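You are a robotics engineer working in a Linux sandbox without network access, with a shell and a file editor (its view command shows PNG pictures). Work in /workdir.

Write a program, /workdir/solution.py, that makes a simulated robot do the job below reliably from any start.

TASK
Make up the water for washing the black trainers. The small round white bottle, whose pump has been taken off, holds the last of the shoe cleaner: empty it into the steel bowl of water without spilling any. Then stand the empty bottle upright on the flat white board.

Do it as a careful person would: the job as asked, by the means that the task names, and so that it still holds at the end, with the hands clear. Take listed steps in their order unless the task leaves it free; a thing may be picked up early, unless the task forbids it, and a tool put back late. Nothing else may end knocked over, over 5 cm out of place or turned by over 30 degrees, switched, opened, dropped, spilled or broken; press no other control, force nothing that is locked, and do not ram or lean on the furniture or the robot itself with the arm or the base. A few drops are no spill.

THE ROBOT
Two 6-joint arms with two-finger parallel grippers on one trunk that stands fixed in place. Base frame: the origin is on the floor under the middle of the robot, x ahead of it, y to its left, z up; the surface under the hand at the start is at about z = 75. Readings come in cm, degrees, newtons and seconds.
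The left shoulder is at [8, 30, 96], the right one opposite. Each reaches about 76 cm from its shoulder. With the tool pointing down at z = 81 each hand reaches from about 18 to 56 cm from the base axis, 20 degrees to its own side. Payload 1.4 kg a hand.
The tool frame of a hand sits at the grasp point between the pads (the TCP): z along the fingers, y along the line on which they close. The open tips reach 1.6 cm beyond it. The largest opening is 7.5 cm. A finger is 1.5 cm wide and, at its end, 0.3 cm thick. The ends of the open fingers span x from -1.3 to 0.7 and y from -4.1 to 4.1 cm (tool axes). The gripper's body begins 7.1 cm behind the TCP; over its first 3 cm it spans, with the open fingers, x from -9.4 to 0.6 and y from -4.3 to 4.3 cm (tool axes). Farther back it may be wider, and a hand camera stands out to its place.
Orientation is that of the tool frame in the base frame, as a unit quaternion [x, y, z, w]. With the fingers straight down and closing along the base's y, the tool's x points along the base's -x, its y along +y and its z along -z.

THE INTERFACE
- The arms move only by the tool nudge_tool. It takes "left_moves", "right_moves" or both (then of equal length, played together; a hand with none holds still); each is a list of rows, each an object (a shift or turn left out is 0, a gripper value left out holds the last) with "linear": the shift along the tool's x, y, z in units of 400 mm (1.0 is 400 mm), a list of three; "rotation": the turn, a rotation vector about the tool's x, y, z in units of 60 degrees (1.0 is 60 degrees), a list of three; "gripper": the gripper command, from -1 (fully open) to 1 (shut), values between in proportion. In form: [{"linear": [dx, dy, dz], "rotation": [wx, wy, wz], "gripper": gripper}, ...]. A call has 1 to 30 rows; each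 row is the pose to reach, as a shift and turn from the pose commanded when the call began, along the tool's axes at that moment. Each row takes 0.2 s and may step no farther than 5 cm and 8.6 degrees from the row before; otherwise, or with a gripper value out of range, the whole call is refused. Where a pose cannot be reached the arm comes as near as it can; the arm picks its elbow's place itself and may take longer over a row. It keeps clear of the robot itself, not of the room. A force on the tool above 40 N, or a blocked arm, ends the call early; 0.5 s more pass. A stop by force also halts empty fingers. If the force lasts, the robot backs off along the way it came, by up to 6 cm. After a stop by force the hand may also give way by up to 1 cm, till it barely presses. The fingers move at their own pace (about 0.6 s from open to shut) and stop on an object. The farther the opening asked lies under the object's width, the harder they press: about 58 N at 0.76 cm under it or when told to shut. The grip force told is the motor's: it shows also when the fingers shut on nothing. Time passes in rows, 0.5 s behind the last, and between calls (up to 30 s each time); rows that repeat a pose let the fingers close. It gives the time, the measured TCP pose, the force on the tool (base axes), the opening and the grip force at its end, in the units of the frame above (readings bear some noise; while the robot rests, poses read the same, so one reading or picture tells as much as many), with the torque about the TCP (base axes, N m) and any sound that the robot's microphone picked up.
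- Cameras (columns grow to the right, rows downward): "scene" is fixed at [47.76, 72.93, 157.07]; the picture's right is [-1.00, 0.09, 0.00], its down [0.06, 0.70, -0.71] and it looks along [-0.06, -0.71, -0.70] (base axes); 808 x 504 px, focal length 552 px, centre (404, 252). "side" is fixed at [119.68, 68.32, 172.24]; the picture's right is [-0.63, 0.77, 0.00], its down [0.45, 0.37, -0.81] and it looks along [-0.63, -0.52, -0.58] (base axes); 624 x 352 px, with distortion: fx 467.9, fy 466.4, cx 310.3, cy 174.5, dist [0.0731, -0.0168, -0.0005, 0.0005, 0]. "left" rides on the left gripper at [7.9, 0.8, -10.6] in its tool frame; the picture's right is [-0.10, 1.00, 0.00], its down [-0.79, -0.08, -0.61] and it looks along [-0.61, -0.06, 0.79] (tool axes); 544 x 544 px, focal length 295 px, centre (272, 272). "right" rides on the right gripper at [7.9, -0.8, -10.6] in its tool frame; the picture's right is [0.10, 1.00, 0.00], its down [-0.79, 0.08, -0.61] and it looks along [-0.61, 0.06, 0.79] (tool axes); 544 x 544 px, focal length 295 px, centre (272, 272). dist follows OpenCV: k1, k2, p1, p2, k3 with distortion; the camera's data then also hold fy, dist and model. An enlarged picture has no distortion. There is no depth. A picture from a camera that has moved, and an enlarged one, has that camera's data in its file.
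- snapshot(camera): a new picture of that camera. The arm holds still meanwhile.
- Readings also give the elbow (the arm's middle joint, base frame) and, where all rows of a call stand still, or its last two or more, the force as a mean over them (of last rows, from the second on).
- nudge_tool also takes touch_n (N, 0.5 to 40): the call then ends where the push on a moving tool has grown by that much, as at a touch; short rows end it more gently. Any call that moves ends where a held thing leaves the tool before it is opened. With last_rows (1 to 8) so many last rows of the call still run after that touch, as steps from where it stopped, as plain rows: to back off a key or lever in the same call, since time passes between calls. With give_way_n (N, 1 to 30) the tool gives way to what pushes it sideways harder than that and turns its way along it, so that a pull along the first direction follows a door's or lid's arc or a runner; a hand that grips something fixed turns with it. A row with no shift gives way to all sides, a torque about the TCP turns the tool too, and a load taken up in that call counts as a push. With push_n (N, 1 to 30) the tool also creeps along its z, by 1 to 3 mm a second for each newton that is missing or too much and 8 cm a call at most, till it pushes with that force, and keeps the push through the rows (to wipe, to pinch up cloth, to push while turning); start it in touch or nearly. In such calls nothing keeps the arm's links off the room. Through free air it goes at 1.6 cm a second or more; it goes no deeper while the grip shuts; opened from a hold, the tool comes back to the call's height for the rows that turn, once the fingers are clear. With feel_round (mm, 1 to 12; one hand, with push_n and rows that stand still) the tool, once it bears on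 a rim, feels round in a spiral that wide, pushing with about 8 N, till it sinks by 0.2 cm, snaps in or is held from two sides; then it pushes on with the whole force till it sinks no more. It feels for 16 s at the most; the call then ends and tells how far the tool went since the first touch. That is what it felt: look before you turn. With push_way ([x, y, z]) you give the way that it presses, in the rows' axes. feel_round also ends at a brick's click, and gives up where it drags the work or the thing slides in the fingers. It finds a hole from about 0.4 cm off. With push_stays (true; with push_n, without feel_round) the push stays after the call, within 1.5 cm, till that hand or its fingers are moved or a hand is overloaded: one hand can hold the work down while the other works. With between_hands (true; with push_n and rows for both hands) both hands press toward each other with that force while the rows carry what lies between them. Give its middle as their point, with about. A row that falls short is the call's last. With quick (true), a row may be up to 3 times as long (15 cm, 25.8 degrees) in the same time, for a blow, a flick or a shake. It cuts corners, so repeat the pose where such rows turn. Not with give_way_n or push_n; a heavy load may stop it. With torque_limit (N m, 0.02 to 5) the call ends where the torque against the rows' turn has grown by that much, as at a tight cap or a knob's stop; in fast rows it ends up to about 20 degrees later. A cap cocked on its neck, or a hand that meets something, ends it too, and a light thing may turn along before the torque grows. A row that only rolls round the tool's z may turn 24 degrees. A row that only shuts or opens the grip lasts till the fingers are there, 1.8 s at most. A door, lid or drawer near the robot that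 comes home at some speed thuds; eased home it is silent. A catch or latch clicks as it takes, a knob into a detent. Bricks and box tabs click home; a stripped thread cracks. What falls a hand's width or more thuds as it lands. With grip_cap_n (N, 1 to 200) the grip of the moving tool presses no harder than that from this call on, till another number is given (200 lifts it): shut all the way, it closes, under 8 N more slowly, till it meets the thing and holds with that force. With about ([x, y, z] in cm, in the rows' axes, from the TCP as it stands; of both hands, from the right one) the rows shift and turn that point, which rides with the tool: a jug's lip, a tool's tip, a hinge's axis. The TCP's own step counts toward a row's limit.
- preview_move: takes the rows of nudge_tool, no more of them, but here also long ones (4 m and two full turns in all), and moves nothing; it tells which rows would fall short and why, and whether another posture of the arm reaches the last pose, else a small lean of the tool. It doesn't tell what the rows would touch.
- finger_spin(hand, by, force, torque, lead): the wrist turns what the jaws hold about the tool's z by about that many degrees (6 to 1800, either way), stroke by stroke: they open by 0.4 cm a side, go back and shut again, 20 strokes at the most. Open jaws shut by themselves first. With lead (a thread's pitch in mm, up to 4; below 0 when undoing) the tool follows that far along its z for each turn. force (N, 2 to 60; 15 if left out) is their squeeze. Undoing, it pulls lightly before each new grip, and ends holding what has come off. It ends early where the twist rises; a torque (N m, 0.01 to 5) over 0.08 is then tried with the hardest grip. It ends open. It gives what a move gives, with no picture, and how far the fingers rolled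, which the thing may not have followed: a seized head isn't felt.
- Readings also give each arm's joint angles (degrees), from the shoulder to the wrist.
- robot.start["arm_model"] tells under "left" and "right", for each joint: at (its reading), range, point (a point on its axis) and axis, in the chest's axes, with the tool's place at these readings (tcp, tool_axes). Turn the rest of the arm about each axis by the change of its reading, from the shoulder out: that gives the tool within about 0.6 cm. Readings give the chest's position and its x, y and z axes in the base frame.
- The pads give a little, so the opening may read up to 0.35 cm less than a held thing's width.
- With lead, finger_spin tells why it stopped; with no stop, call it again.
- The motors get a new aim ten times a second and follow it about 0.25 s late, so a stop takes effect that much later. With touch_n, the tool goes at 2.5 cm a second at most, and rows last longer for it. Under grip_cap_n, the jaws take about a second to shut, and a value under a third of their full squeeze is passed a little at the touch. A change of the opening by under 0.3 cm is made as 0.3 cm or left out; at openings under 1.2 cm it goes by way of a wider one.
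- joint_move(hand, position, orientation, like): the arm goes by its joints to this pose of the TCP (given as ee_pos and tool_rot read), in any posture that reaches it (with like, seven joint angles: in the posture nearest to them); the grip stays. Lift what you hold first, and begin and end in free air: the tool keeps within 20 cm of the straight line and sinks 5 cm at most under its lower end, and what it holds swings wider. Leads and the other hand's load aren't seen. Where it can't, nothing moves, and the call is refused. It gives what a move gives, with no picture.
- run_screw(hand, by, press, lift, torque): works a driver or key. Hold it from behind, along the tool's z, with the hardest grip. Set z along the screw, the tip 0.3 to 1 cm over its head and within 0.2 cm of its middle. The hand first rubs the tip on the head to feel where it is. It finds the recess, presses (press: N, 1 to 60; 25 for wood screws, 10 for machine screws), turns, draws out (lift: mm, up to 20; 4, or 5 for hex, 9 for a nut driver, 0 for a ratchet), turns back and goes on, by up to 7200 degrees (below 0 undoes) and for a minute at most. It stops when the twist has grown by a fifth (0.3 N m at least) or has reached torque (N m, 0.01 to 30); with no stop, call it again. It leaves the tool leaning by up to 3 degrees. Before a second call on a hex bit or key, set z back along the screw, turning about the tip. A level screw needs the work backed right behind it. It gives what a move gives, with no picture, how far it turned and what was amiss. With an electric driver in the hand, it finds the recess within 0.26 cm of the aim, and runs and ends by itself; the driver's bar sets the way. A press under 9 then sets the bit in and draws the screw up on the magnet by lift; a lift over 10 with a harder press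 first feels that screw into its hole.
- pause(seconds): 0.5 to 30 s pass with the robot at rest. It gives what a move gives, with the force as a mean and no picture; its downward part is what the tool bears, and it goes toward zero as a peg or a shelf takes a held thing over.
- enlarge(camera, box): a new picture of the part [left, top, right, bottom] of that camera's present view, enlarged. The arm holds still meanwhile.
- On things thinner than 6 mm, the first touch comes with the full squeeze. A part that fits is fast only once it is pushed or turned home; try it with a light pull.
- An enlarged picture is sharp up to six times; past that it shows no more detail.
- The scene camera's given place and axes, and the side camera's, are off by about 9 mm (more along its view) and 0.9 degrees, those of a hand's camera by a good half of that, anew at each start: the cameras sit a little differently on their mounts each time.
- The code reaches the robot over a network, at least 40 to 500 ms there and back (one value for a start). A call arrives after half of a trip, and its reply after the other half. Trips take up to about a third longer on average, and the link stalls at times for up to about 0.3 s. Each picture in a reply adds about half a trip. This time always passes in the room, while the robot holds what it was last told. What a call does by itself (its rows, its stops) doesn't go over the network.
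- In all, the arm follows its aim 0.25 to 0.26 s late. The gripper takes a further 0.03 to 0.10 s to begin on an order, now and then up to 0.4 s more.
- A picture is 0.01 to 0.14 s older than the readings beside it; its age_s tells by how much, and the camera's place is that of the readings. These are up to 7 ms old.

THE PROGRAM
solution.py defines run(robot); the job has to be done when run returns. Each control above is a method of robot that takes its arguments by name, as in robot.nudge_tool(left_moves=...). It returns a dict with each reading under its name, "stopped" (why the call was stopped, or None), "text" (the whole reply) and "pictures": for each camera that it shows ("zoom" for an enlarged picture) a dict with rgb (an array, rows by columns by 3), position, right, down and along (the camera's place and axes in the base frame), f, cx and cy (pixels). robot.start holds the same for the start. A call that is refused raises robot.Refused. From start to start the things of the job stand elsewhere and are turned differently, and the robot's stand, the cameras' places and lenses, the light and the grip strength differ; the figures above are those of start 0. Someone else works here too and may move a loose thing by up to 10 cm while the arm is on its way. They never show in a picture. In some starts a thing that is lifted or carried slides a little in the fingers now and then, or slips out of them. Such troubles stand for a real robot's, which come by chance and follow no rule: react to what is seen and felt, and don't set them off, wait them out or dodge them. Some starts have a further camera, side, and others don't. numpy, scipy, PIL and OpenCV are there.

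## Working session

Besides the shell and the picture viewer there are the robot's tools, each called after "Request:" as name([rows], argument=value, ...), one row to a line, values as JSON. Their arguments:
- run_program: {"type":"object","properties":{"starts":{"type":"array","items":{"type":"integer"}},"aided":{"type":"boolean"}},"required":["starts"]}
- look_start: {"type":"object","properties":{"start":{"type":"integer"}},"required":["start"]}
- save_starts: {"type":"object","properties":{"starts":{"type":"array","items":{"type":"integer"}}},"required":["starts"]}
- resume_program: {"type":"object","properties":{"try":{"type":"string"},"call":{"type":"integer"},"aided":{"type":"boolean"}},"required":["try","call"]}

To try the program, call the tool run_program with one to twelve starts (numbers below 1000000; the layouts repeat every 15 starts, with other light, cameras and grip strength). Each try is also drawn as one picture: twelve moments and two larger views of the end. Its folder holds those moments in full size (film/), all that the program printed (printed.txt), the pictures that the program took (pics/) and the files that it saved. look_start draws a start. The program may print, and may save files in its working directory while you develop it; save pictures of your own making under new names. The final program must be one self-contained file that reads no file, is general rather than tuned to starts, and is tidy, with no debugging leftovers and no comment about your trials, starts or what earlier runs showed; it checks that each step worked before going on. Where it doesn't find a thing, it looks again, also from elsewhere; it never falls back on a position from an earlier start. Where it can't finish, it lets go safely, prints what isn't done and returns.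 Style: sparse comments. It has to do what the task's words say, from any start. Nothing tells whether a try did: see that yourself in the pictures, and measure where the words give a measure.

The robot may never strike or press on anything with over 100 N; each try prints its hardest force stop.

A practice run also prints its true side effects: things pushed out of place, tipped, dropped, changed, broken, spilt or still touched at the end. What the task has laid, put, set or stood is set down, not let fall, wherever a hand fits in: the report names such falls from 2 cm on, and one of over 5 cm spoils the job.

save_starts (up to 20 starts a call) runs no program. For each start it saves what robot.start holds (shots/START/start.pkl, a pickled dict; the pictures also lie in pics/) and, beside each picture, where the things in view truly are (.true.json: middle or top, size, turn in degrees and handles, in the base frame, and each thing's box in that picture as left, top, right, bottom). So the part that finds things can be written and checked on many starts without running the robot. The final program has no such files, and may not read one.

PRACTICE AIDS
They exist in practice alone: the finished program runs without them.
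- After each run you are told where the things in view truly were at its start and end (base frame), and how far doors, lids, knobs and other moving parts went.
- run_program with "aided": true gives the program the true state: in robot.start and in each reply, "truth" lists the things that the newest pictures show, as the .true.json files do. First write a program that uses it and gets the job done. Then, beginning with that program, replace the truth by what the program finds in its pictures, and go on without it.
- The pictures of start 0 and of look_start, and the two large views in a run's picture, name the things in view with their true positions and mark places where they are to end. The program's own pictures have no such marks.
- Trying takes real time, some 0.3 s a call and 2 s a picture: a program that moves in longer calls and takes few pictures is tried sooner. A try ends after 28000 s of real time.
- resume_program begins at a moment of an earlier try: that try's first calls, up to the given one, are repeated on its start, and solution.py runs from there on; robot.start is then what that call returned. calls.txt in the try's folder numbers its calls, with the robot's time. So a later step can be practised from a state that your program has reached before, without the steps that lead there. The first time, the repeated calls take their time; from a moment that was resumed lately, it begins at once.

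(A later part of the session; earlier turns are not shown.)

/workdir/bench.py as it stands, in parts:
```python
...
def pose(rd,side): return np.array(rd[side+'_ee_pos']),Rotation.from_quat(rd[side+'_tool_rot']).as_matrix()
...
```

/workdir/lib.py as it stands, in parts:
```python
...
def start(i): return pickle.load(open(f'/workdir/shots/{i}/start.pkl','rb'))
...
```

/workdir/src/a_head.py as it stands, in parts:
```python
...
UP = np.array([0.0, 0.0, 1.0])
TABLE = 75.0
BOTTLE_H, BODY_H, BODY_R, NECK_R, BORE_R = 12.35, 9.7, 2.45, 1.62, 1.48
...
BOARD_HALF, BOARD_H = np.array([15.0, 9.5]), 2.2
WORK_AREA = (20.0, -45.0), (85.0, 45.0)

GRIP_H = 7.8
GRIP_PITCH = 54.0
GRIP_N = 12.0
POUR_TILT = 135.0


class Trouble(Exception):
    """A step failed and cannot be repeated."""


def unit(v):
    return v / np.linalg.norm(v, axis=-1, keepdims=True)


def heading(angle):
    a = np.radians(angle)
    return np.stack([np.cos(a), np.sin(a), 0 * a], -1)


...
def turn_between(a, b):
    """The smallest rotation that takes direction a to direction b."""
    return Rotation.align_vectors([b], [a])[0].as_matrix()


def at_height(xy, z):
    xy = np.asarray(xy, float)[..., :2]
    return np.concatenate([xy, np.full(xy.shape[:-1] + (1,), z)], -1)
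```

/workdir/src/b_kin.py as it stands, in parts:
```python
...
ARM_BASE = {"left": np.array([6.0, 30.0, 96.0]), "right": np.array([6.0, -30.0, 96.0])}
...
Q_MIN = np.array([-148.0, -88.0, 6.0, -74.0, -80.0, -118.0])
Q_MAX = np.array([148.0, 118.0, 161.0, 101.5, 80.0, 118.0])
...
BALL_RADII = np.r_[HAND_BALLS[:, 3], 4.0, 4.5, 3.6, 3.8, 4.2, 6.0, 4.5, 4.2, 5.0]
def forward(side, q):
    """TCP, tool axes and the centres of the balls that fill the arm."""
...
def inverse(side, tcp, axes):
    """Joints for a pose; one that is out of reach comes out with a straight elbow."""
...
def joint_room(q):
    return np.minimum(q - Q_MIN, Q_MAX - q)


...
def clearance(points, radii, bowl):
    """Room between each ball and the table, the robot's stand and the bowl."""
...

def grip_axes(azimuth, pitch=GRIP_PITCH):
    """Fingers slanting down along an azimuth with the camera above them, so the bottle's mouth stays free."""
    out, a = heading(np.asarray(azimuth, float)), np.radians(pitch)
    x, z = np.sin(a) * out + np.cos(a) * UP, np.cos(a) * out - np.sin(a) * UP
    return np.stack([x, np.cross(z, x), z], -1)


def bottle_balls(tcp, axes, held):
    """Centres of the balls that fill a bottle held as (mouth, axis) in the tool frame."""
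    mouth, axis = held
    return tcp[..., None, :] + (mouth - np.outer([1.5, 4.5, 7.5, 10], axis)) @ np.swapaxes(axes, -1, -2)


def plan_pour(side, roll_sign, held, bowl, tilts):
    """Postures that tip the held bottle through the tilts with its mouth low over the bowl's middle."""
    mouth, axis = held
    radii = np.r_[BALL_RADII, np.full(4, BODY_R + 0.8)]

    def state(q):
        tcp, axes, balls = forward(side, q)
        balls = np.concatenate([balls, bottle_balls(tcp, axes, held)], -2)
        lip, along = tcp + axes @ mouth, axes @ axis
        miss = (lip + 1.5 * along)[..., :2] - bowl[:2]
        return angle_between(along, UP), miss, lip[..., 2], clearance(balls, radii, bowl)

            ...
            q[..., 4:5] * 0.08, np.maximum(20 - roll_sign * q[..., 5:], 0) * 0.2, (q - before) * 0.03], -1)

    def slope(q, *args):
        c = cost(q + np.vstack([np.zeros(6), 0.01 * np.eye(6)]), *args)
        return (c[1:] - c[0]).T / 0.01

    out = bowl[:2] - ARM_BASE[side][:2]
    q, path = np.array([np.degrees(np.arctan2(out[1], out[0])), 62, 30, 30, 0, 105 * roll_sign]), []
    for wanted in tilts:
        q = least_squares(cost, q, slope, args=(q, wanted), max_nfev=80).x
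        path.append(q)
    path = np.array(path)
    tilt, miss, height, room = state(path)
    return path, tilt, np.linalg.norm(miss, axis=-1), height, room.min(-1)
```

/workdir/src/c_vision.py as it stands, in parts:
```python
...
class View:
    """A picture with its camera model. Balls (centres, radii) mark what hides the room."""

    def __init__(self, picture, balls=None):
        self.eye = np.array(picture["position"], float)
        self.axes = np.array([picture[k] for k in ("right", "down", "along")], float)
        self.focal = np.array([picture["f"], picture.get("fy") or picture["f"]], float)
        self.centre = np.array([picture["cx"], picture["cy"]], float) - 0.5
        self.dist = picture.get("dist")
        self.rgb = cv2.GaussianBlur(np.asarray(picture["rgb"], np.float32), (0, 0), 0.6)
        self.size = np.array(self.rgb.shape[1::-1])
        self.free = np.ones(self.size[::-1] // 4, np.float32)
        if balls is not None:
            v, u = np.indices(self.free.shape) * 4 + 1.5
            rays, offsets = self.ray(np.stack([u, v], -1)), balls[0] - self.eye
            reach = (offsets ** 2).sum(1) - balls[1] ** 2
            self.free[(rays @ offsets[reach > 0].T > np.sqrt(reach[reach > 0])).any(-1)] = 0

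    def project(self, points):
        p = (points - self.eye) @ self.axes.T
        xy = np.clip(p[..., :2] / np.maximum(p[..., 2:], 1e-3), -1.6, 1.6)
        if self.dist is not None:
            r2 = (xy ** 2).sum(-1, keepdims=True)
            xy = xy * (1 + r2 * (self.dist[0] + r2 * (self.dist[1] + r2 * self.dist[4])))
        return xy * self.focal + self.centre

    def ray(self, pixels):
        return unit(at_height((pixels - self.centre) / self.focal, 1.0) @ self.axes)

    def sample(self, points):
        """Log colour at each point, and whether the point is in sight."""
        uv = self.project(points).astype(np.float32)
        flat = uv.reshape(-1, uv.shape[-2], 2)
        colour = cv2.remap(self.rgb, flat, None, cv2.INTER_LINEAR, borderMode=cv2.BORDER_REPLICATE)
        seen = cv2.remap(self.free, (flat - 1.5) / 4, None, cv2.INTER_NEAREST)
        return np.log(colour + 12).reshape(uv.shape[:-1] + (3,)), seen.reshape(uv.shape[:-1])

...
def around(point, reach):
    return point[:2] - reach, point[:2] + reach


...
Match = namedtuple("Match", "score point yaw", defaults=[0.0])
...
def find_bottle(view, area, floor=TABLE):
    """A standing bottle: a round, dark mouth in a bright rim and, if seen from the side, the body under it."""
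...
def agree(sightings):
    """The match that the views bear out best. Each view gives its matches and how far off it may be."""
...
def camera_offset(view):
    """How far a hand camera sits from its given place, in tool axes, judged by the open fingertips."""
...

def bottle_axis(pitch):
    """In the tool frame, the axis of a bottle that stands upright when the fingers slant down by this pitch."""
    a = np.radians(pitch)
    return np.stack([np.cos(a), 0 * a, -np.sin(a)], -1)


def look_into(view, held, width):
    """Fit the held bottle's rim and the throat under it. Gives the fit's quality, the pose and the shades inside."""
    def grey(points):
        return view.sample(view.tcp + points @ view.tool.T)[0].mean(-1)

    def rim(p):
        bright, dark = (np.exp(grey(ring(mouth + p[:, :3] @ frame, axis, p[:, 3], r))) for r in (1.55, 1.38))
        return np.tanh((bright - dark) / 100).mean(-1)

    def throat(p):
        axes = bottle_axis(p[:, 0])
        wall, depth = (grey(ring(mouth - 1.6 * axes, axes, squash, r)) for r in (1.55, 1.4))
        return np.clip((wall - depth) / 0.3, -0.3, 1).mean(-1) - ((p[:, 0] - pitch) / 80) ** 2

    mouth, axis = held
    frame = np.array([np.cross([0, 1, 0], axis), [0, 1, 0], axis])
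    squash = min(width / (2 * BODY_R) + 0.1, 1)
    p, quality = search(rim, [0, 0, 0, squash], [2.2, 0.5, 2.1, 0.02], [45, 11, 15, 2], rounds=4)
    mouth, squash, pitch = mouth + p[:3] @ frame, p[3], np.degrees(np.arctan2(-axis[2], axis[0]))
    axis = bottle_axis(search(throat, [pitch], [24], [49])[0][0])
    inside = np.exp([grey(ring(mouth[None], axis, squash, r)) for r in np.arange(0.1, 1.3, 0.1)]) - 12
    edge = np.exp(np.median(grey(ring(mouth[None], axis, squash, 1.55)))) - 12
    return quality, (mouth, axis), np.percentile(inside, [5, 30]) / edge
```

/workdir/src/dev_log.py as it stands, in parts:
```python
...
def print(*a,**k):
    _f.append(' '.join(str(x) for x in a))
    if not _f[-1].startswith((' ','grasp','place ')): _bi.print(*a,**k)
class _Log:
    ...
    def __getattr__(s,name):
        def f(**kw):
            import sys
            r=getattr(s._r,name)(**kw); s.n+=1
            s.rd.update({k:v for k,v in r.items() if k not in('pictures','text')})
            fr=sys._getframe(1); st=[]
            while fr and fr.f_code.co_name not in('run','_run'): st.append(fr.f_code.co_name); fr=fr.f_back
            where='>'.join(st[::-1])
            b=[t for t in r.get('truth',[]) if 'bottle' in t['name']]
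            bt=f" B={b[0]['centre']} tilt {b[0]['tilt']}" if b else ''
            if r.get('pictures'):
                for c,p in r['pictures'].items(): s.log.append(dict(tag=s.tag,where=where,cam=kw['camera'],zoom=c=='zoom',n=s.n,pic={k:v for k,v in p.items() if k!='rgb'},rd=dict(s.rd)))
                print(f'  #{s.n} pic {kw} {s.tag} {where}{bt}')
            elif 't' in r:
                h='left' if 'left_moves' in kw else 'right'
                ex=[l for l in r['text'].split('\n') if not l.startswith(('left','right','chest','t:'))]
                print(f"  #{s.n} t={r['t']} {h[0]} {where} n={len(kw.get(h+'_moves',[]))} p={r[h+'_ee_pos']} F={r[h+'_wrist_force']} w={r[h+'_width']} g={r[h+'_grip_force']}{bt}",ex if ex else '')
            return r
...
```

```bash
cd /workdir && python - <<'E'
s=open('src/a_head.py').read()
s=s.replace('''GRIP_H = 7.8
GRIP_PITCH = 54.0
GRIP_N = 12.0
POUR_TILT = 135.0


class Trouble(Exception):
    """A step failed and cannot be repeated."""
''','''GRIP_H, GRIP_PITCH, GRIP_N = 7.8, 54.0, 12.0
POUR_TILTS = np.arange(55.0, 144.0, 8.0)


class Setback(Exception):
    """A step did not work out; the job goes on from a fresh look."""
''')
open('src/a_head.py','w').write(s)
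s=open('src/b_kin.py').read()
s=s.replace('''def bottle_balls(tcp, axes, held):''','''def bottle_axis(pitch):
    """In the tool frame, the axis of a bottle that stands upright when the fingers slant down by this pitch."""
    a = np.radians(pitch)
    return np.stack([np.cos(a), 0 * a, -np.sin(a)], -1)


def bottle_balls(tcp, axes, held):''')
a=s.index('def grip_axes'); b=s.index('def bottle_axis')
s=s[:a]+s[b:]
s=s.replace('''def plan_pour(side, roll_sign, held, bowl, tilts):''','''def upright_poses(side, held, feet, rise, bowl):
    """All ways to hold the bottle upright on each spot and to lift it from there, with the room that they leave."""
    mouth, axis = held
    across = np.array([0.0, 1.0, 0.0])
    spins = Rotation.from_euler("z", np.arange(0.0, 360, 4)[:, None], degrees=True).as_matrix()
    axes = np.broadcast_to(spins @ np.array([np.cross(across, axis), across, axis]), (len(feet), len(spins), 3, 3))
    tcp = feet[:, None] - axes @ (mouth - BOTTLE_H * axis)
    room = np.inf
    for height in (0, rise):
        q = inverse(side, tcp + height * UP, axes)
        gap = clearance(forward(side, q)[2], BALL_RADII, bowl).min(-1)
        room = np.minimum(room, np.minimum(gap, joint_room(q).min(-1) / 4))
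    return tcp, axes, q, room


def plan_pour(side, roll_sign, held, bowl):''').replace('for wanted in tilts:','for wanted in POUR_TILTS:').replace('through the tilts with its mouth',"with its mouth")
s=s.replace('''    tilt, miss, height, room = state(path)
    return path, tilt, np.linalg.norm(miss, axis=-1), height, room.min(-1)''','''    tilt, miss, _, room = state(path)
    return path, tilt[-1] > 130 and room.min() > 1.5 and np.linalg.norm(miss[3:], axis=-1).max() < 5''')
open('src/b_kin.py','w').write(s)
s=open('src/c_vision.py').read()
a=s.index('def bottle_axis'); b=s.index('def look_into')
s=s[:a]+s[b:]
s=s.replace('''    def sample(self, points):''','''    def doubt(self, point):
        """How far off a place found in this view may be."""
        sight = point - self.eye
        return np.hypot(1.0, self.skew * (sight @ sight) / max(abs(sight[2]), 10))

    def sample(self, points):''').replace('''    def __init__(self, picture, balls=None):
''','''    def __init__(self, picture, balls=None):
        self.skew = 0.016
''')
open('src/c_vision.py','w').write(s)
E
cat > src/d_arm.py <<'E'
# ---------------------------------------------------------------- motion

class Arm:
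    """One arm with its camera. Every move is sent as steps from the measured pose."""

    def __init__(self, robot, side, readings):
        self.robot, self.side, self.readings = robot, side, readings
        self.held = None
        view = View(robot.start["pictures"][side])
        self.camera_place, self.camera_axes = (view.eye - self.tcp) @ self.axes, view.axes @ self.axes
        self.offset, self.offset_quality = np.zeros(3), 0.6
        self.mount(view)

    def read(self, name):
        return self.readings[f"{self.side}_{name}"]

    @property
    def tcp(self):
        return np.array(self.read("ee_pos"))

    @property
    def axes(self):
        return Rotation.from_quat(self.read("tool_rot")).as_matrix()

    @property
    def joints(self):
        return inverse(self.side, self.tcp, self.axes)

    def balls(self):
        centres, radii = forward(self.side, self.joints)[2], BALL_RADII + 0.5
        if self.held is None:
            return centres, radii
        return np.vstack([centres, bottle_balls(self.tcp, self.axes, self.held)]), np.r_[radii, [BODY_R] * 4]

    def mount(self, view):
        """Give a view of this hand's camera the tool's pose, and the camera its true place on the hand."""
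        view.tool = view.axes.T @ self.camera_axes
        view.tcp = view.eye - view.tool @ self.camera_place
        if self.read("width") > 7.3:
            offset, quality = camera_offset(view)
            if quality > self.offset_quality:
                self.offset, self.offset_quality = offset, quality
        view.eye, view.skew = view.eye + view.tool @ self.offset, 0.06
        return view

    def look(self, balls=None):
        return self.mount(View(self.robot.snapshot(camera=self.side)["pictures"][self.side], balls))

    def take_in(self, reply):
        self.readings.update(reply)
        if self.held is not None and (self.read("width") < 2 or "left the tool" in (reply["stopped"] or "")):
            self.held = None
            raise Setback("the bottle slipped out of the fingers")
        if reply["stopped"]:
            raise Setback(f"the {self.side} arm was stopped: {reply['stopped']}")

    def send(self, rows, **options):
        self.take_in(self.robot.nudge_tool(**{f"{self.side}_moves": rows}, **options))

    def wait(self, seconds):
        self.take_in(self.robot.pause(seconds=seconds))

    def follow(self, points, axes, cm, degrees):
        """Ease along a finely sampled path at no more than cm and degrees per row."""
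        turns = Rotation.from_matrix(axes)
        effort = np.maximum(np.linalg.norm(np.diff(points, axis=0), axis=1) / cm,
                            np.degrees((turns[:-1].inv() * turns[1:]).magnitude()) / degrees)
        clock = np.r_[0, np.cumsum(effort + 1e-6)]
        n = int(clock[-1] * 1.3) + 1
        for part in np.array_split(np.arange(n), -(-n // 30)):
            t = np.arange(1, len(part) + 1) / len(part)
            t = (part[0] + len(part) * (t - 0.3 * np.sin(2 * np.pi * t) / (2 * np.pi))) / n
            t = np.clip(t, 0, 1) * clock[-1]
            aims = np.stack([np.interp(t, clock, p) for p in points.T], 1)
            spins = (Rotation.from_matrix(self.axes).inv() * Slerp(clock, turns)(t)).as_rotvec(degrees=True)
            self.send([{"linear": (shift / 40).tolist(), "rotation": (spin / 60).tolist()}
                       for shift, spin in zip((aims - self.tcp) @ self.axes, spins)])
            if np.linalg.norm(self.tcp - aims[-1]) > 3:
                raise Setback(f"the {self.side} arm fell short of its aim")

    def line(self, tcp, axes=None, cm=2.0, degrees=4.0):
        axes = self.axes if axes is None else axes
        self.follow(np.array([self.tcp, tcp]), np.array([self.axes, axes]), cm, degrees)

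    def settle(self, tcp, axes, cm=1.2):
        """Go straight to a pose and take up the sag of the soft joints."""
        for _ in range(3):
            self.line(tcp, axes, cm)
            if np.linalg.norm(self.tcp - tcp) < 0.3:
                break

    def through(self, postures, cm=3.0, degrees=6.0):
        q = np.vstack([self.joints, postures])
        t = np.linspace(0, len(q) - 1, 20 * len(q))
        points, axes, _ = forward(self.side, np.stack([np.interp(t, np.arange(len(q)), j) for j in q.T], 1))
        self.follow(points, axes, cm, degrees)

    def rise(self, height):
        """Straight up to a height, or as near to it as the joints allow."""
        aims = self.tcp + np.outer(np.arange(0, height - self.tcp[2], 0.5), UP)
        if len(aims) > 2:
            postures = inverse(self.side, aims, np.broadcast_to(self.axes, (len(aims), 3, 3)))
            self.through(np.clip(postures, Q_MIN + 2, Q_MAX - 2)[1:], cm=1.6)

    def travel(self, goal, cm=3.0):
        """Go to a posture by the joints, arching over whatever stands on the table."""
        goal, t = np.clip(goal, Q_MIN + 2, Q_MAX - 2), np.linspace(0, 1, 21)[:, None]
        if np.abs(goal - self.joints).max() < 2:
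            return
        for arch in range(0, 60, 4):
            path = self.joints + t * (goal - self.joints) - 4 * t * (1 - t) * arch * np.array([0, 1, 0, 0, 0, 0])
            tcp, axes, balls = forward(self.side, path)
            low = (balls[..., 2] - BALL_RADII)[:, :-3].min(1)
            if self.held is not None:
                low = np.minimum(low, bottle_balls(tcp, axes, self.held)[..., 2].min(1) - BODY_R)
            if low.min() > min(low[0] - 0.3, low[-1] - 0.3, TABLE + 14):
                break
        self.through(path[1:], cm)

    def touch_down(self, lowest):
        """Lower the tool in small steps till it no longer follows them; False if nothing bears it."""
        trail = [self.tcp[2]]
        while trail[-1] > lowest and len(trail) < 20:
            self.send([{"linear": (-0.5 * self.axes[2] / 40 * k).tolist()} for k in (0.5, 1)])
            trail.append(self.tcp[2])
            if len(trail) > 3 and trail[-4] - trail[-1] < 0.45:
                return True
        return False

    def squeeze(self):
        self.send([{"gripper": 1.0}], grip_cap_n=GRIP_N)
        for _ in range(6):
            before = self.read("width")
            self.send([{"gripper": 1.0}] * 3)
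            if abs(self.read("width") - before) < 0.05:
                break

    def release(self):
        self.held = None
        for _ in range(4):
            if self.read("width") < 7.3:
                self.send([{"gripper": -1.0}] * 2)


E
cat > src/e_job.py <<'E'
# ---------------------------------------------------------------- the job

def board_margin(board, points):
    """How far inside the board's edges the points lie."""
    local = (points - board.point) @ heading(np.array([board.yaw, board.yaw + 90])).T
    return (BOARD_HALF - np.abs(local)).min(-1)


def apart(a, b):
    return np.linalg.norm((a - b)[..., :2], axis=-1)


class Job:
    def __init__(self, robot):
        self.robot, readings = robot, dict(robot.start)
        self.arms = [Arm(robot, side, readings) for side in ("right", "left")]
        self.cameras = {name: View(p) for name, p in robot.start["pictures"].items() if name in ("scene", "side")}
        self.bowl = self.board = self.picked_at = self.full_shade = None
        self.emptied = self.standing = False
        self.mistaken = []

    # Looking

    def balls(self):
        return [np.concatenate(part) for part in zip(*(arm.balls() for arm in self.arms))]

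    def fixed_views(self, area=WORK_AREA):
        corners = np.array(list(itertools.product(*np.transpose(area), (TABLE, TABLE + 15))))
        views = []
        for name, whole in self.cameras.items():
            pixels = whole.project(corners)
            low, high = np.maximum(pixels.min(0), 0), np.minimum(pixels.max(0), whole.size)
            if (high - low).min() > 20:
                reply = self.robot.enlarge(camera=name, box=np.r_[low, high].astype(int).tolist())
                views.append(View(reply["pictures"]["zoom"], self.balls()))
        return views

    def park(self, arm):
        """Fold the arm away where it hides least of the table from the fixed cameras."""
        outward = np.sign(ARM_BASE[arm.side][1])
        postures = np.array([[outward * swing, -25, 95, 85, 0, 0] for swing in (55.0, 35, 75, 90)])
        spots = at_height(np.mgrid[25:76:5, -40:41:5].reshape(2, -1).T, TABLE + 6)
        hidden = [sum(view.hides(forward(arm.side, q)[2], BALL_RADII, unit(spots - view.eye)).sum()
                      for view in self.cameras.values()) for q in postures]
        if apart(arm.tcp, ARM_BASE[arm.side]) > 24 or arm.tcp[2] < TABLE + 20:
            arm.rise(TABLE + 22)
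        arm.travel(postures[np.argmin(hidden)])

    def locate(self, finder, views, area=WORK_AREA, known=None):
        """Where the views agree that a thing is, or None. Less is asked of them where it was last seen."""
        sightings = [] if known is None else [([known._replace(score=0.15)], 2.5)]
        for view in views:
            matches = finder(view, area)
            if matches:
                sightings.append((matches, view.doubt(max(matches, key=lambda m: m.score).point)))
        best = agree(sightings)
        print(' locate', getattr(finder, '__name__', ''), best, [(round(float(max(m.score for m in ms)), 2), round(float(d), 1)) for ms, d in sightings])
        return best if best.score > 0.27 else None

    def seek(self, finder, name, views):
        """Find a thing in the views, else with the free hands' cameras from above."""
        found = self.locate(finder, views)
        for arm in self.arms:
            if found is None and arm.held is None:
                inward = -np.sign(ARM_BASE[arm.side][1])
                for swing, shoulder in ((-10, 0), (15, 30), (45, 30), (45, 0)):
                    arm.travel(np.array([inward * swing, shoulder, 78 - shoulder, 90, 0, 0]))
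                    views = views + [arm.look(self.balls())]
                    found = self.locate(finder, views)
                    if found:
                        break
                self.park(arm)
        if found is None:
            raise Setback(f"{name} was not found")
        return found

    def standing_bottles(self, view, area):
        """Matches given by the bottle's foot, on the table or on the board."""
        found = []
        for floor in (TABLE, TABLE + BOARD_H):
            for match in find_bottle(view, area, floor):
                foot = at_height(match.point, floor)
                supported = (board_margin(self.board, foot) > 0) == (floor > TABLE)
                if supported and all(apart(foot, spot) > 4 for spot in self.mistaken):
                    found.append(Match(match.score, foot))
        return found

    def survey(self):
        for arm in self.arms:
            arm.release()
            self.park(arm)
        views = self.fixed_views()
        self.bowl = self.seek(find_bowl, "the bowl", views)
        self.board = self.seek(find_board, "the board", views)
        return self.seek(self.standing_bottles, "the bottle", views)

    # Handling

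    def choose_grasp(self, arms, held, foot):
        options = []
        for arm in arms:
            tcp, axes, q, room = (a[0] for a in upright_poses(arm.side, held, foot[None], 10, self.bowl.point))
            inner_side = q[:, 5] * ARM_BASE[arm.side][1] > 0
            merit = np.minimum(room, 3) + 0.1 * room + inner_side * (room > 1.8) - 0.02 * apart(foot, ARM_BASE[arm.side])
            if self.emptied:
                merit += 3 * (self.choose_place(arm, held, self.board_spots()) is not None)
            k = np.argmax(np.where(room > 0.3, merit, room - 10))
            options.append((room[k] > -1.5, room[k] > 0.3, merit[k], arm, tcp[k], axes[k]))
        best = max(options, key=lambda option: option[:3])
        if not best[0]:
            raise Setback("the bottle is out of reach")
        return best[3:]

    def sight_bottle(self, arm, foot):
        match = max(find_bottle(arm.look(), around(foot, 16), foot[2]), key=lambda m: m.score)
        print(' sight', match)
        return at_height(match.point, foot[2]) if match.score > 0.2 else None

    def pick_up(self, foot):
        axis = bottle_axis(GRIP_PITCH)
        held = (BOTTLE_H - GRIP_H) * axis, axis
        arm, tcp, axes = self.choose_grasp(self.arms, held, foot)
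        for back in (3, 11):
            arm.travel(inverse(arm.side, tcp + 15 * UP - back * unit(at_height(axes[:, 2], 0)), axes))
            seen = self.sight_bottle(arm, foot)
            if seen is not None:
                break
        else:
            self.mistaken.append(foot)
            raise Setback("the bottle is not where it seemed to be")

        _, tcp, axes = self.choose_grasp([arm], held, seen)
        arm.travel(inverse(arm.side, tcp + 10 * UP, axes))
        for height in (6.5, 6.5, 6.5, 6.5, 0):
            if height == 6.5 and apart(arm.tcp, seen) < 0.2 and arm.tcp[2] < tcp[2] + 7:
                continue
            arm.settle(at_height(seen, tcp[2] + height), axes)
            seen = self.sight_bottle(arm, seen)
            if seen is None or apart(seen, arm.tcp) > (4 if height else 1.1):
                raise Setback("the bottle is no longer under the hand")
        arm.squeeze()
        if not 2.8 < arm.read("width") < 5.2:
            raise Setback("the fingers missed the bottle")
        arm.held, self.picked_at, self.mistaken = held, seen, []
        arm.rise(tcp[2] + 13)
        shades = self.inspect(arm, arm.look())
        if not self.emptied and self.full_shade is None:
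            self.full_shade = shades[1]

    def inspect(self, arm, view):
        """Measure how the bottle sits in the fingers now; gives the shades inside it."""
        quality, held, shades = look_into(view, arm.held, arm.read("width"))
        print(' inspect', round(float(quality), 2), held, shades)
        if quality > 0.55:
            arm.held = held
        return shades

    def pour(self, arm):
        roll = np.sign(arm.joints[5])
        for _ in range(4):
            aim = self.bowl
            path, good = plan_pour(arm.side, roll, arm.held, aim.point)
            if not good:
                raise Setback("the bowl is out of reach")
            arm.travel(path[0], cm=2)
            area = around(aim.point, 14)
            seen = self.locate(find_bowl, self.fixed_views(around(aim.point, 25)) + [arm.look(self.balls())], area, aim)
            if seen is None:
                self.retire(arm)
                seen = self.seek(find_bowl, "the bowl", self.fixed_views())
            elif apart(seen.point, aim.point) < 2.5:
                break
            self.bowl = seen
        else:
            raise Setback("the bowl would not stay in place")
        self.bowl = seen
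        path = plan_pour(arm.side, roll, arm.held, seen.point)[0]
        try:
            arm.through(path[1:], cm=1, degrees=3)
            arm.wait(4)
            self.emptied = True
        finally:
            if arm.held is not None:
                arm.through(path[np.abs(path - arm.joints).sum(1).argmin()::-1])

    def retire(self, arm):
        """Hold the bottle upright over the spot that it came from."""
        _, _, q, room = upright_poses(arm.side, arm.held, self.picked_at[None], 10, self.bowl.point)
        arm.travel(q[0, np.argmax(room[0] + 3 * (q[0, :, 5] * arm.joints[5] > 0) * (room[0] > 0.5))], cm=2)

    def board_spots(self):
        """Spots on the board for the bottle's foot, and how good they are."""
        local = np.mgrid[-11:11.1:1.375, -5.5:5.6:1.1].reshape(2, -1).T
        feet = self.board.point + local @ heading(np.array([self.board.yaw, self.board.yaw + 90]))
        return feet, 2 * np.minimum(board_margin(self.board, feet), 8) - 0.3 * apart(feet, self.board.point)

    def choose_place(self, arm, held, spots):
        feet, worth = spots
        tcp, axes, q, room = upright_poses(arm.side, held, feet, 8, self.bowl.point)
        merit = 3 * np.minimum(room, 2.5) + worth[:, None] + 3 * (q[..., 5] * arm.joints[5] > 0)
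        k = np.unravel_index(np.argmax(np.where(room > 1, merit, -99)), room.shape)
        return (feet[k[0]], tcp[k], axes[k], q[k]) if room[k] > 1 else None

    def stand_on_board(self, arm):
        for _ in range(4):
            place = self.choose_place(arm, arm.held, self.board_spots())
            if place is None:
                raise Setback("the board is out of reach")
            foot, _, _, posture = place
            arm.travel(posture)
            view = arm.look(self.balls())
            if self.inspect(arm, view)[0] > 0.62 * self.full_shade and self.pours < 2:
                self.emptied = False
                raise Setback("there is still cleaner in the bottle")
            seen = self.locate(find_board, self.fixed_views() + [view], known=self.board)
            if seen is None:
                self.retire(arm)
                self.board = self.seek(find_board, "the board", self.fixed_views())
                continue
            planned, self.board = board_margin(self.board, foot), seen
            if board_margin(seen, foot) > min(planned - 0.7, 6):
                return self.set_down(arm, foot)
        raise Setback("the board would not stay in place")

    def set_down(self, arm, foot):
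        """From upright above a spot: lower the bottle till it is borne, let go and rise."""
        mouth, axis = arm.held
        axes = turn_between(arm.axes @ axis, UP) @ arm.axes
        tcp = foot - axes @ (mouth - BOTTLE_H * axis)
        arm.line(tcp + 1.8 * UP, axes, cm=1)
        if not arm.touch_down(tcp[2] - 2):
            raise Setback("nothing bore the bottle")
        arm.release()
        arm.rise(tcp[2] + 12)

    def step(self):
        """Do what is due next; True once all is done."""
        arm = next((arm for arm in self.arms if arm.held is not None), None)
        if arm is None:
            foot = self.survey().point
            self.standing = foot[2] > TABLE + 1 and board_margin(self.board, foot) > BODY_R
            if self.standing and self.emptied:
                return True
            self.pick_up(foot)
        elif not self.emptied:
            self.pours += 1
            self.pour(arm)
        else:
            self.stand_on_board(arm)
        return False

    pours = 0


def run(robot):
    job = Job(robot)
    for arm in job.arms:
        arm.rise(TABLE + 22)
    for _ in range(12):
        try:
            if job.step():
                print("Done: the cleaner is in the bowl and the bottle stands on the board.")
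                return
        except Setback as setback:
            print(f"Setback: {setback}.")
            for arm in job.arms:
                if arm.held is None:
                    arm.release()
                arm.rise(TABLE + 22)
    print("Not done")
E
python - <<'E'
s=open('/workdir/src/c_vision.py').read()
s=s.replace('''            rays, offsets = self.ray(np.stack([u, v], -1)), balls[0] - self.eye
            reach = (offsets ** 2).sum(1) - balls[1] ** 2
            self.free[(rays @ offsets[reach > 0].T > np.sqrt(reach[reach > 0])).any(-1)] = 0
''','''            self.free[self.hides(*balls, self.ray(np.stack([u, v], -1)))] = 0

    def hides(self, centres, radii, rays):
        offsets = centres - self.eye
        reach = (offsets ** 2).sum(1) - radii ** 2
        return (rays @ offsets[reach > 0].T > np.sqrt(reach[reach > 0])).any(-1)
''')
open('/workdir/src/c_vision.py','w').write(s)
s=open('/workdir/src/dev_log.py').read()
s=s.replace("st.append(fr.f_code.co_name);","st+=[fr.f_code.co_name]*(fr.f_code.co_name not in('step','follow','send','through'));")
s=s.replace("s.log.append(dict(tag=s.tag,where","s.log.append(dict(tag=st[-1] if st else s.tag,where")
open('/workdir/src/dev_log.py','w').write(s)
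E
cat > mk.sh <<'E'
cd /workdir && cat src/a_head.py src/b_kin.py src/c_vision.py src/d_arm.py src/e_job.py "$@" > solution.py && python -c "import solution"
E
echo >> src/c_vision.py; echo >> src/c_vision.py; sh mk.sh src/dev_log.py
```

```text
(no output)
```

Request:
run_program(starts=[14,19], aided=true)

```text
start 14: the program ran to its end; ended at 108 s after 53 calls; force stops 0; side effects: none; picture: runs/007_start14/film.png
truly, at the start (base frame, cm): foam cleaner bottle middle [39.5, -11.9, 81.2], turned 146.0 degrees; steel bowl middle [68.7, 0.6, 79.8], turned 90.0 degrees; white shelf board middle [44.5, 24.8, 76.1], turned 91.0 degrees; pump collar middle [48.1, -33.0, 78.4], turned 142.0 degrees; foam cleaner pump middle [56.2, -31.8, 76.3], slid to -0.0 (shut 0.0, open 1.3); red sole brush middle [67.6, 15.9, 77.0], turned 78.0 degrees; horsehair shoe brush middle [67.1, -32.6, 77.2], turned 99.0 degrees; stiff nylon shoe brush middle [67.5, -25.8, 76.8], turned 99.0 degrees; narrow detail brush middle [68.2, -17.7, 75.5], turned 107.0 degrees; tongue of the black left trainer middle [69.8, -43.1, 83.8], turned to -0.0 degrees (shut 0.0, open 50.0); laptop lid middle [72.8, 41.8, 86.6], turned to 111.0 degrees (shut 0.0, open 111.0); black left trainer middle [69.6, -42.9, 81.1], turned 98.0 degrees; laptop esc key middle [76.9, 27.0, 76.5], slid to -0.0 (shut 0.0, open 0.2); laptop f one key middle [77.4, 28.8, 76.5], slid to -0.0 (shut 0.0, open 0.2); laptop f two key middle [77.9, 30.6, 76.5], slid to -0.0 (shut 0.0, open 0.2); long-handled scouring brush middle [83.2, 18.8, 76.7], turned 83.0 degrees
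truly, at the end (base frame, cm): foam cleaner bottle middle [42.0, 13.5, 83.4], turned -166.0 degrees; steel bowl middle [68.7, 0.6, 79.8], turned 90.0 degrees; white shelf board middle [44.5, 24.8, 76.1], turned 91.0 degrees
truly, parts that move: foam cleaner pump slides from 0 (shut) to 13 (open) mm: -0 at the start, -0 to -0 on the way, -0 at the end; tongue of the black left trainer turns from 0 (shut) to 50 (open) degrees: -0 at the start, -0 to -0 on the way, -0 at the end; laptop lid turns from 0 (shut) to 111 (open) degrees: 111 at the start, 111 to 111 on the way, 111 at the end; laptop esc key slides from 0 (shut) to 2 (open) mm: -0 at the start, -0 to -0 on the way, -0 at the end; laptop f one key slides from 0 (shut) to 2 (open) mm: -0 at the start, -0 to -0 on the way, -0 at the end; laptop f two key slides from 0 (shut) to 2 (open) mm: -0 at the start, -0 to -0 on the way, -0 at the end; laptop f three key slides from 0 (shut) to 2 (open) mm: -0 at the start, -0 to -0 on the way, -0 at the end; laptop grave key slides from 0 (shut) to 2 (open) mm: -0 at the start, -0 to -0 on the way, -0 at the end
Done: the cleaner is in the bowl and the bottle stands on the board.

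start 19: the program ran to its end; ended at 110 s after 49 calls; force stops 0; side effects: none; picture: runs/007_start19/film.png
truly, at the start (base frame, cm): foam cleaner bottle middle [28.7, -10.2, 81.2], turned 156.0 degrees; steel bowl middle [63.7, 0.6, 79.8], turned 90.0 degrees; white shelf board middle [32.7, 13.3, 76.1], turned 179.0 degrees; pump collar middle [43.1, -33.0, 78.4], turned 142.0 degrees; foam cleaner pump middle [51.2, -31.8, 76.3], slid to -0.0 (shut 0.0, open 1.3); horsehair shoe brush middle [62.1, -32.6, 77.2], turned 99.0 degrees; stiff nylon shoe brush middle [62.5, -25.8, 76.8], turned 99.0 degrees; red sole brush middle [62.6, 15.9, 77.0], turned 78.0 degrees; tongue of the black left trainer middle [64.8, -43.1, 83.8], turned to -0.0 degrees (shut 0.0, open 50.0); narrow detail brush middle [63.2, -17.7, 75.5], turned 107.0 degrees; laptop lid middle [67.8, 41.8, 86.6], turned to 111.0 degrees (shut 0.0, open 111.0); black left trainer middle [64.6, -42.9, 81.1], turned 98.0 degrees; laptop esc key middle [71.9, 27.0, 76.5], slid to -0.0 (shut 0.0, open 0.2); laptop f one key middle [72.4, 28.8, 76.5], slid to -0.0 (shut 0.0, open 0.2); laptop f two key middle [72.9, 30.6, 76.5], slid to -0.0 (shut 0.0, open 0.2); long-handled scouring brush middle [78.2, 18.8, 76.7], turned 83.0 degrees
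truly, at the end (base frame, cm): foam cleaner bottle middle [33.4, 12.2, 83.4], turned 180.0 degrees; steel bowl middle [63.7, 0.6, 79.8], turned 90.0 degrees; white shelf board middle [32.7, 13.3, 76.1], turned 179.0 degrees; pump collar middle [43.1, -33.0, 78.4], turned 142.0 degrees
truly, parts that move: foam cleaner pump slides from 0 (shut) to 13 (open) mm: -0 at the start, -0 to -0 on the way, -0 at the end; tongue of the black left trainer turns from 0 (shut) to 50 (open) degrees: -0 at the start, -0 to -0 on the way, -0 at the end; laptop lid turns from 0 (shut) to 111 (open) degrees: 111 at the start, 111 to 111 on the way, 111 at the end; laptop esc key slides from 0 (shut) to 2 (open) mm: -0 at the start, -0 to -0 on the way, -0 at the end; laptop f one key slides from 0 (shut) to 2 (open) mm: -0 at the start, -0 to -0 on the way, -0 at the end; laptop f two key slides from 0 (shut) to 2 (open) mm: -0 at the start, -0 to -0 on the way, -0 at the end; laptop f three key slides from 0 (shut) to 2 (open) mm: -0 at the start, -0 to -0 on the way, -0 at the end; laptop grave key slides from 0 (shut) to 2 (open) mm: -0 at the start, -0 to -0 on the way, -0 at the end
Done: the cleaner is in the bowl and the bottle stands on the board.
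```

```bash
cd /workdir && cat > tr.sh <<'E'
sed -E "s/ F=\[[^]]*\]//; s/\{'camera': //; s/, 'box'[^}]*\}//; s/np.float(32|64)//g; s/array//g; s/Match//; s/score=//; s/point=//; s/ +/ /g" "$1/trace.txt" | cut -c1-${2:-150}
E
sh tr.sh runs/007_start14
```

```text
 #1 t=2.1 r rise n=7 p=[39.35, -29.95, 96.32] w=7.51 g=0.1 B=[39.5, -11.9, 81.2] tilt 0 
 #2 t=4.1 l rise n=7 p=[39.58, 29.88, 95.79] w=7.51 g=0.0 B=[39.5, -11.9, 81.2] tilt 0 
 #3 t=7.7 r survey>park>travel n=15 p=[17.86, -47.04, 105.28] w=7.51 g=0.0 B=[39.5, -11.9, 81.2] tilt 0 
 #4 t=8.6 l survey>park>rise n=1 p=[39.61, 29.95, 96.98] w=7.51 g=0.0 B=[39.5, -11.9, 81.2] tilt 0 
 #5 t=12.0 l survey>park>travel n=14 p=[17.92, 46.98, 105.34] w=7.51 g=0.0 B=[39.5, -11.9, 81.2] tilt 0 
 #6 pic 'scene' start survey>fixed_views B=[39.5, -11.9, 81.2] tilt 0
 #7 pic 'side' start survey>fixed_views B=[39.5, -11.9, 81.2] tilt 0
 locate find_bowl ((1.2124100172689332), ([69.68, -0.01, 84.6 ]), yaw=0.0) [(0.54, 4.5), (0.67, 1.9)]
 locate find_board ((1.2231535), ([44.81, 21.82, 77.2 ]), yaw=(90.0)) [(0.85, 4.0), (0.38, 2.7)]
 locate standing_bottles ((2.361164029907048), ([ 40.25, -13.16, 75. ]), yaw=0.0) [(1.16, 5.4), (1.2, 2.7)]
 #8 t=20.9 r pick_up>travel n=19 p=[34.81, -37.58, 103.17] w=7.51 g=0.1 B=[39.5, -11.9, 81.2] tilt 0 
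 #9 t=25.3 r pick_up>travel n=19 p=[39.44, -9.71, 97.26] w=7.51 g=0.0 B=[39.5, -11.9, 81.2] tilt 0 
 #10 pic 'right'} start pick_up>sight_bottle>look B=[39.5, -11.9, 81.2] tilt 0
 sight ((0.8089410144274878), ([ 39.77, -12.56, 87.35]), yaw=0.0)
 #11 t=26.8 r pick_up>travel n=3 p=[39.78, -12.29, 92.17] w=7.51 g=0.0 B=[39.5, -11.9, 81.2] tilt 0 
 #12 t=28.2 r pick_up>settle>line n=4 p=[39.88, -12.52, 90.09] w=7.51 g=0.0 B=[39.5, -11.9, 81.2] tilt 0 
 #13 t=29.0 r pick_up>settle>line n=1 p=[39.83, -12.69, 89.36] w=7.51 g=0.1 B=[39.5, -11.9, 81.2] tilt 0 
 #14 pic 'right'} start pick_up>sight_bottle>look B=[39.5, -11.9, 81.2] tilt 0
 sight ((0.8527107141212246), ([ 40.01, -12.2 , 87.35]), yaw=0.0)
 #15 t=30.1 r pick_up>settle>line n=1 p=[39.95, -12.37, 89.09] w=7.51 g=0.0 B=[39.5, -11.9, 81.2] tilt 0 
 #16 pic 'right'} start pick_up>sight_bottle>look B=[39.5, -11.9, 81.2] tilt 0
 sight ((0.8873331280218772), ([ 40.01, -11.96, 87.35]), yaw=0.0)
 #17 t=31.2 r pick_up>settle>line n=1 p=[40.13, -12.03, 89.42] w=7.51 g=0.1 B=[39.5, -11.9, 81.2] tilt 0 
 #18 pic 'right'} start pick_up>sight_bottle>look B=[39.5, -11.9, 81.2] tilt 0
 sight ((0.851594295170856), ([ 40.01, -11.96, 87.35]), yaw=0.0)
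 #19 t=33.6 r pick_up>settle>line n=8 p=[40.28, -11.71, 83.13] w=7.51 g=0.0 B=[39.5, -11.9, 81.2] tilt 0 
 #20 t=34.5 r pick_up>settle>line n=1 p=[39.83, -12.04, 82.63] w=7.51 g=0.0 B=[39.5, -11.9, 81.2] tilt 0 
 #21 pic 'right'} start pick_up>sight_bottle>look B=[39.5, -11.9, 81.2] tilt 0
 sight ((0.9647355229610004), ([ 40.25, -11.48, 87.35]), yaw=0.0)
 #22 t=38.1 r pick_up>squeeze n=1 p=[39.73, -12.06, 82.53] w=3.88 g=8.3 B=[39.1, -12.1, 81.2] tilt 2 
 #23 t=39.9 r pick_up>squeeze n=3 p=[39.76, -12.09, 82.54] w=3.47 g=9.7 B=[39.2, -12.1, 81.2] tilt 3 
 #24 t=41.1 r pick_up>squeeze n=3 p=[39.76, -12.09, 82.54] w=3.47 g=10.5 B=[39.2, -12.1, 81.2] tilt 3 
 #25 t=43.9 r pick_up>rise n=11 p=[39.78, -12.28, 94.43] w=3.47 g=10.4 B=[39.1, -12.0, 93.0] tilt 1 
 #26 pic 'right'} start pick_up>look B=[39.1, -12.0, 93.0] tilt 1
 inspect 0.82 (([ 2.78, 0.03, -4.07]), ([ 0.59, 0. , -0.81])) [0.18 0.19]
 #27 t=50.0 r pour>travel n=25 p=[70.74, 4.96, 94.49] w=3.47 g=10.1 B=[69.9, 5.7, 94.5] tilt 57 
 #28 pic 'scene' start pour>fixed_views B=[69.9, 5.7, 94.5] tilt 57
 #29 pic 'side' start pour>fixed_views B=[69.9, 5.7, 94.5] tilt 57
 #30 pic 'right'} start pour>look B=[69.9, 5.7, 94.5] tilt 57
 locate find_bowl ((1.124530389877953), ([69.53, 0.11, 84.6 ]), yaw=0.0) [(0.15, 2.5), (0.34, 4.5), (0.44, 1.9), (0.19, 1.6)]
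 #31 t=56.5 r pour n=25 p=[73.14, 6.06, 92.66] w=3.47 g=10.3 B=[72.2, 6.8, 93.4] tilt 100 
 #32 t=61.9 r pour n=24 p=[72.41, 2.75, 101.66] w=3.47 g=10.0 B=[71.2, 3.0, 103.3] tilt 145 
 #33 t=66.5 r pour>wait n=0 p=[72.38, 2.76, 101.64] w=3.47 g=9.9 B=[71.2, 3.0, 103.3] tilt 145 
 #34 t=72.1 r pour n=25 p=[70.93, 4.94, 91.19] w=3.47 g=9.4 B=[70.3, 6.0, 90.8] tilt 56 
 #35 t=76.0 r stand_on_board>travel n=15 p=[42.91, 13.7, 94.29] w=3.47 g=9.7 B=[42.4, 14.0, 91.7] tilt 7 
 #36 pic 'right'} start stand_on_board>look B=[42.4, 14.0, 91.7] tilt 7
 inspect 0.78 (([ 1.85, 0.06, -3.11]), ([ 0.52, 0. , -0.85])) [0.06 0.09]
 #37 pic 'scene' start stand_on_board>fixed_views B=[42.4, 14.0, 91.7] tilt 7
 #38 pic 'side' start stand_on_board>fixed_views B=[42.4, 14.0, 91.7] tilt 7
 locate find_board ((1.7384883), ([44.64, 22.57, 77.2 ]), yaw=(90.0)) [(0.15, 2.5), (0.83, 4.0), (0.35, 2.7), (0.42, 2.3)]
 #39 t=83.2 r stand_on_board>set_down>line n=9 p=[42.48, 13.61, 88.11] w=3.47 g=10.2 B=[41.7, 13.9, 85.6] tilt 3 
 #40 t=84.2 r stand_on_board>set_down>touch_down n=2 p=[42.55, 13.52, 87.5] w=3.47 g=10.4 B=[41.8, 13.8, 85.0] tilt 3 
 #41 t=85.3 r stand_on_board>set_down>touch_down n=2 p=[42.52, 13.5, 87.12] w=3.47 g=10.3 B=[41.8, 13.7, 84.6] tilt 3 
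 #42 t=86.3 r stand_on_board>set_down>touch_down n=2 p=[42.52, 13.51, 86.61] w=3.47 g=10.1 B=[41.8, 13.7, 84.1] tilt 3 
 #43 t=87.3 r stand_on_board>set_down>touch_down n=2 p=[42.49, 13.46, 85.98] w=3.47 g=9.8 B=[41.7, 13.7, 83.4] tilt 2 
 #44 t=88.4 r stand_on_board>set_down>touch_down n=2 p=[42.53, 13.63, 85.97] w=3.47 g=9.7 B=[41.8, 13.8, 83.4] tilt 3 
 #45 t=89.5 r stand_on_board>set_down>touch_down n=2 p=[42.65, 13.6, 85.95] w=3.47 g=9.9 B=[41.9, 13.8, 83.4] tilt 3 
 #46 t=90.5 r stand_on_board>set_down>touch_down n=2 p=[42.84, 13.59, 85.9] w=3.47 g=10.0 B=[42.1, 13.8, 83.4] tilt 3 
 #47 t=91.7 r stand_on_board>set_down>release n=2 p=[42.64, 13.51, 84.82] w=7.48 g=0.0 B=[42.2, 14.1, 83.4] tilt 0 
 #48 t=94.9 r stand_on_board>set_down>rise n=13 p=[41.88, 11.89, 91.56] w=7.48 g=0.0 B=[42.0, 13.5, 83.4] tilt 0 
 #49 t=96.8 r survey>park>rise n=6 p=[41.87, 11.86, 92.5] w=7.48 g=0.0 B=[42.0, 13.5, 83.4] tilt 0 
 #50 t=102.4 r survey>park>travel n=25 p=[45.17, -35.74, 105.54] w=7.48 g=0.1 B=[42.0, 13.5, 83.4] tilt 0 
 #51 t=107.8 r survey>park>travel n=24 p=[17.8, -46.94, 105.03] w=7.48 g=0.0 B=[42.0, 13.5, 83.4] tilt 0 
 #52 pic 'scene' start survey>fixed_views B=[42.0, 13.5, 83.4] tilt 0
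 #53 pic 'side' start survey>fixed_views B=[42.0, 13.5, 83.4] tilt 0
 locate find_bowl ((1.2189542892529484), ([69.67, -0.01, 84.6 ]), yaw=0.0) [(0.54, 4.5), (0.68, 1.9)]
 locate find_board ((0.61510634), ([44.66, 20.2 , 77.2 ]), yaw=(90.0)) [(0.55, 4.0), (0.07, 2.7)]
 locate standing_bottles ((2.3324326363968777), ([42.77, 11.9 , 77.2 ]), yaw=0.0) [(1.14, 4.4), (1.2, 2.6)]
Done: the cleaner is in the bowl and the bottle stands on the board.
```

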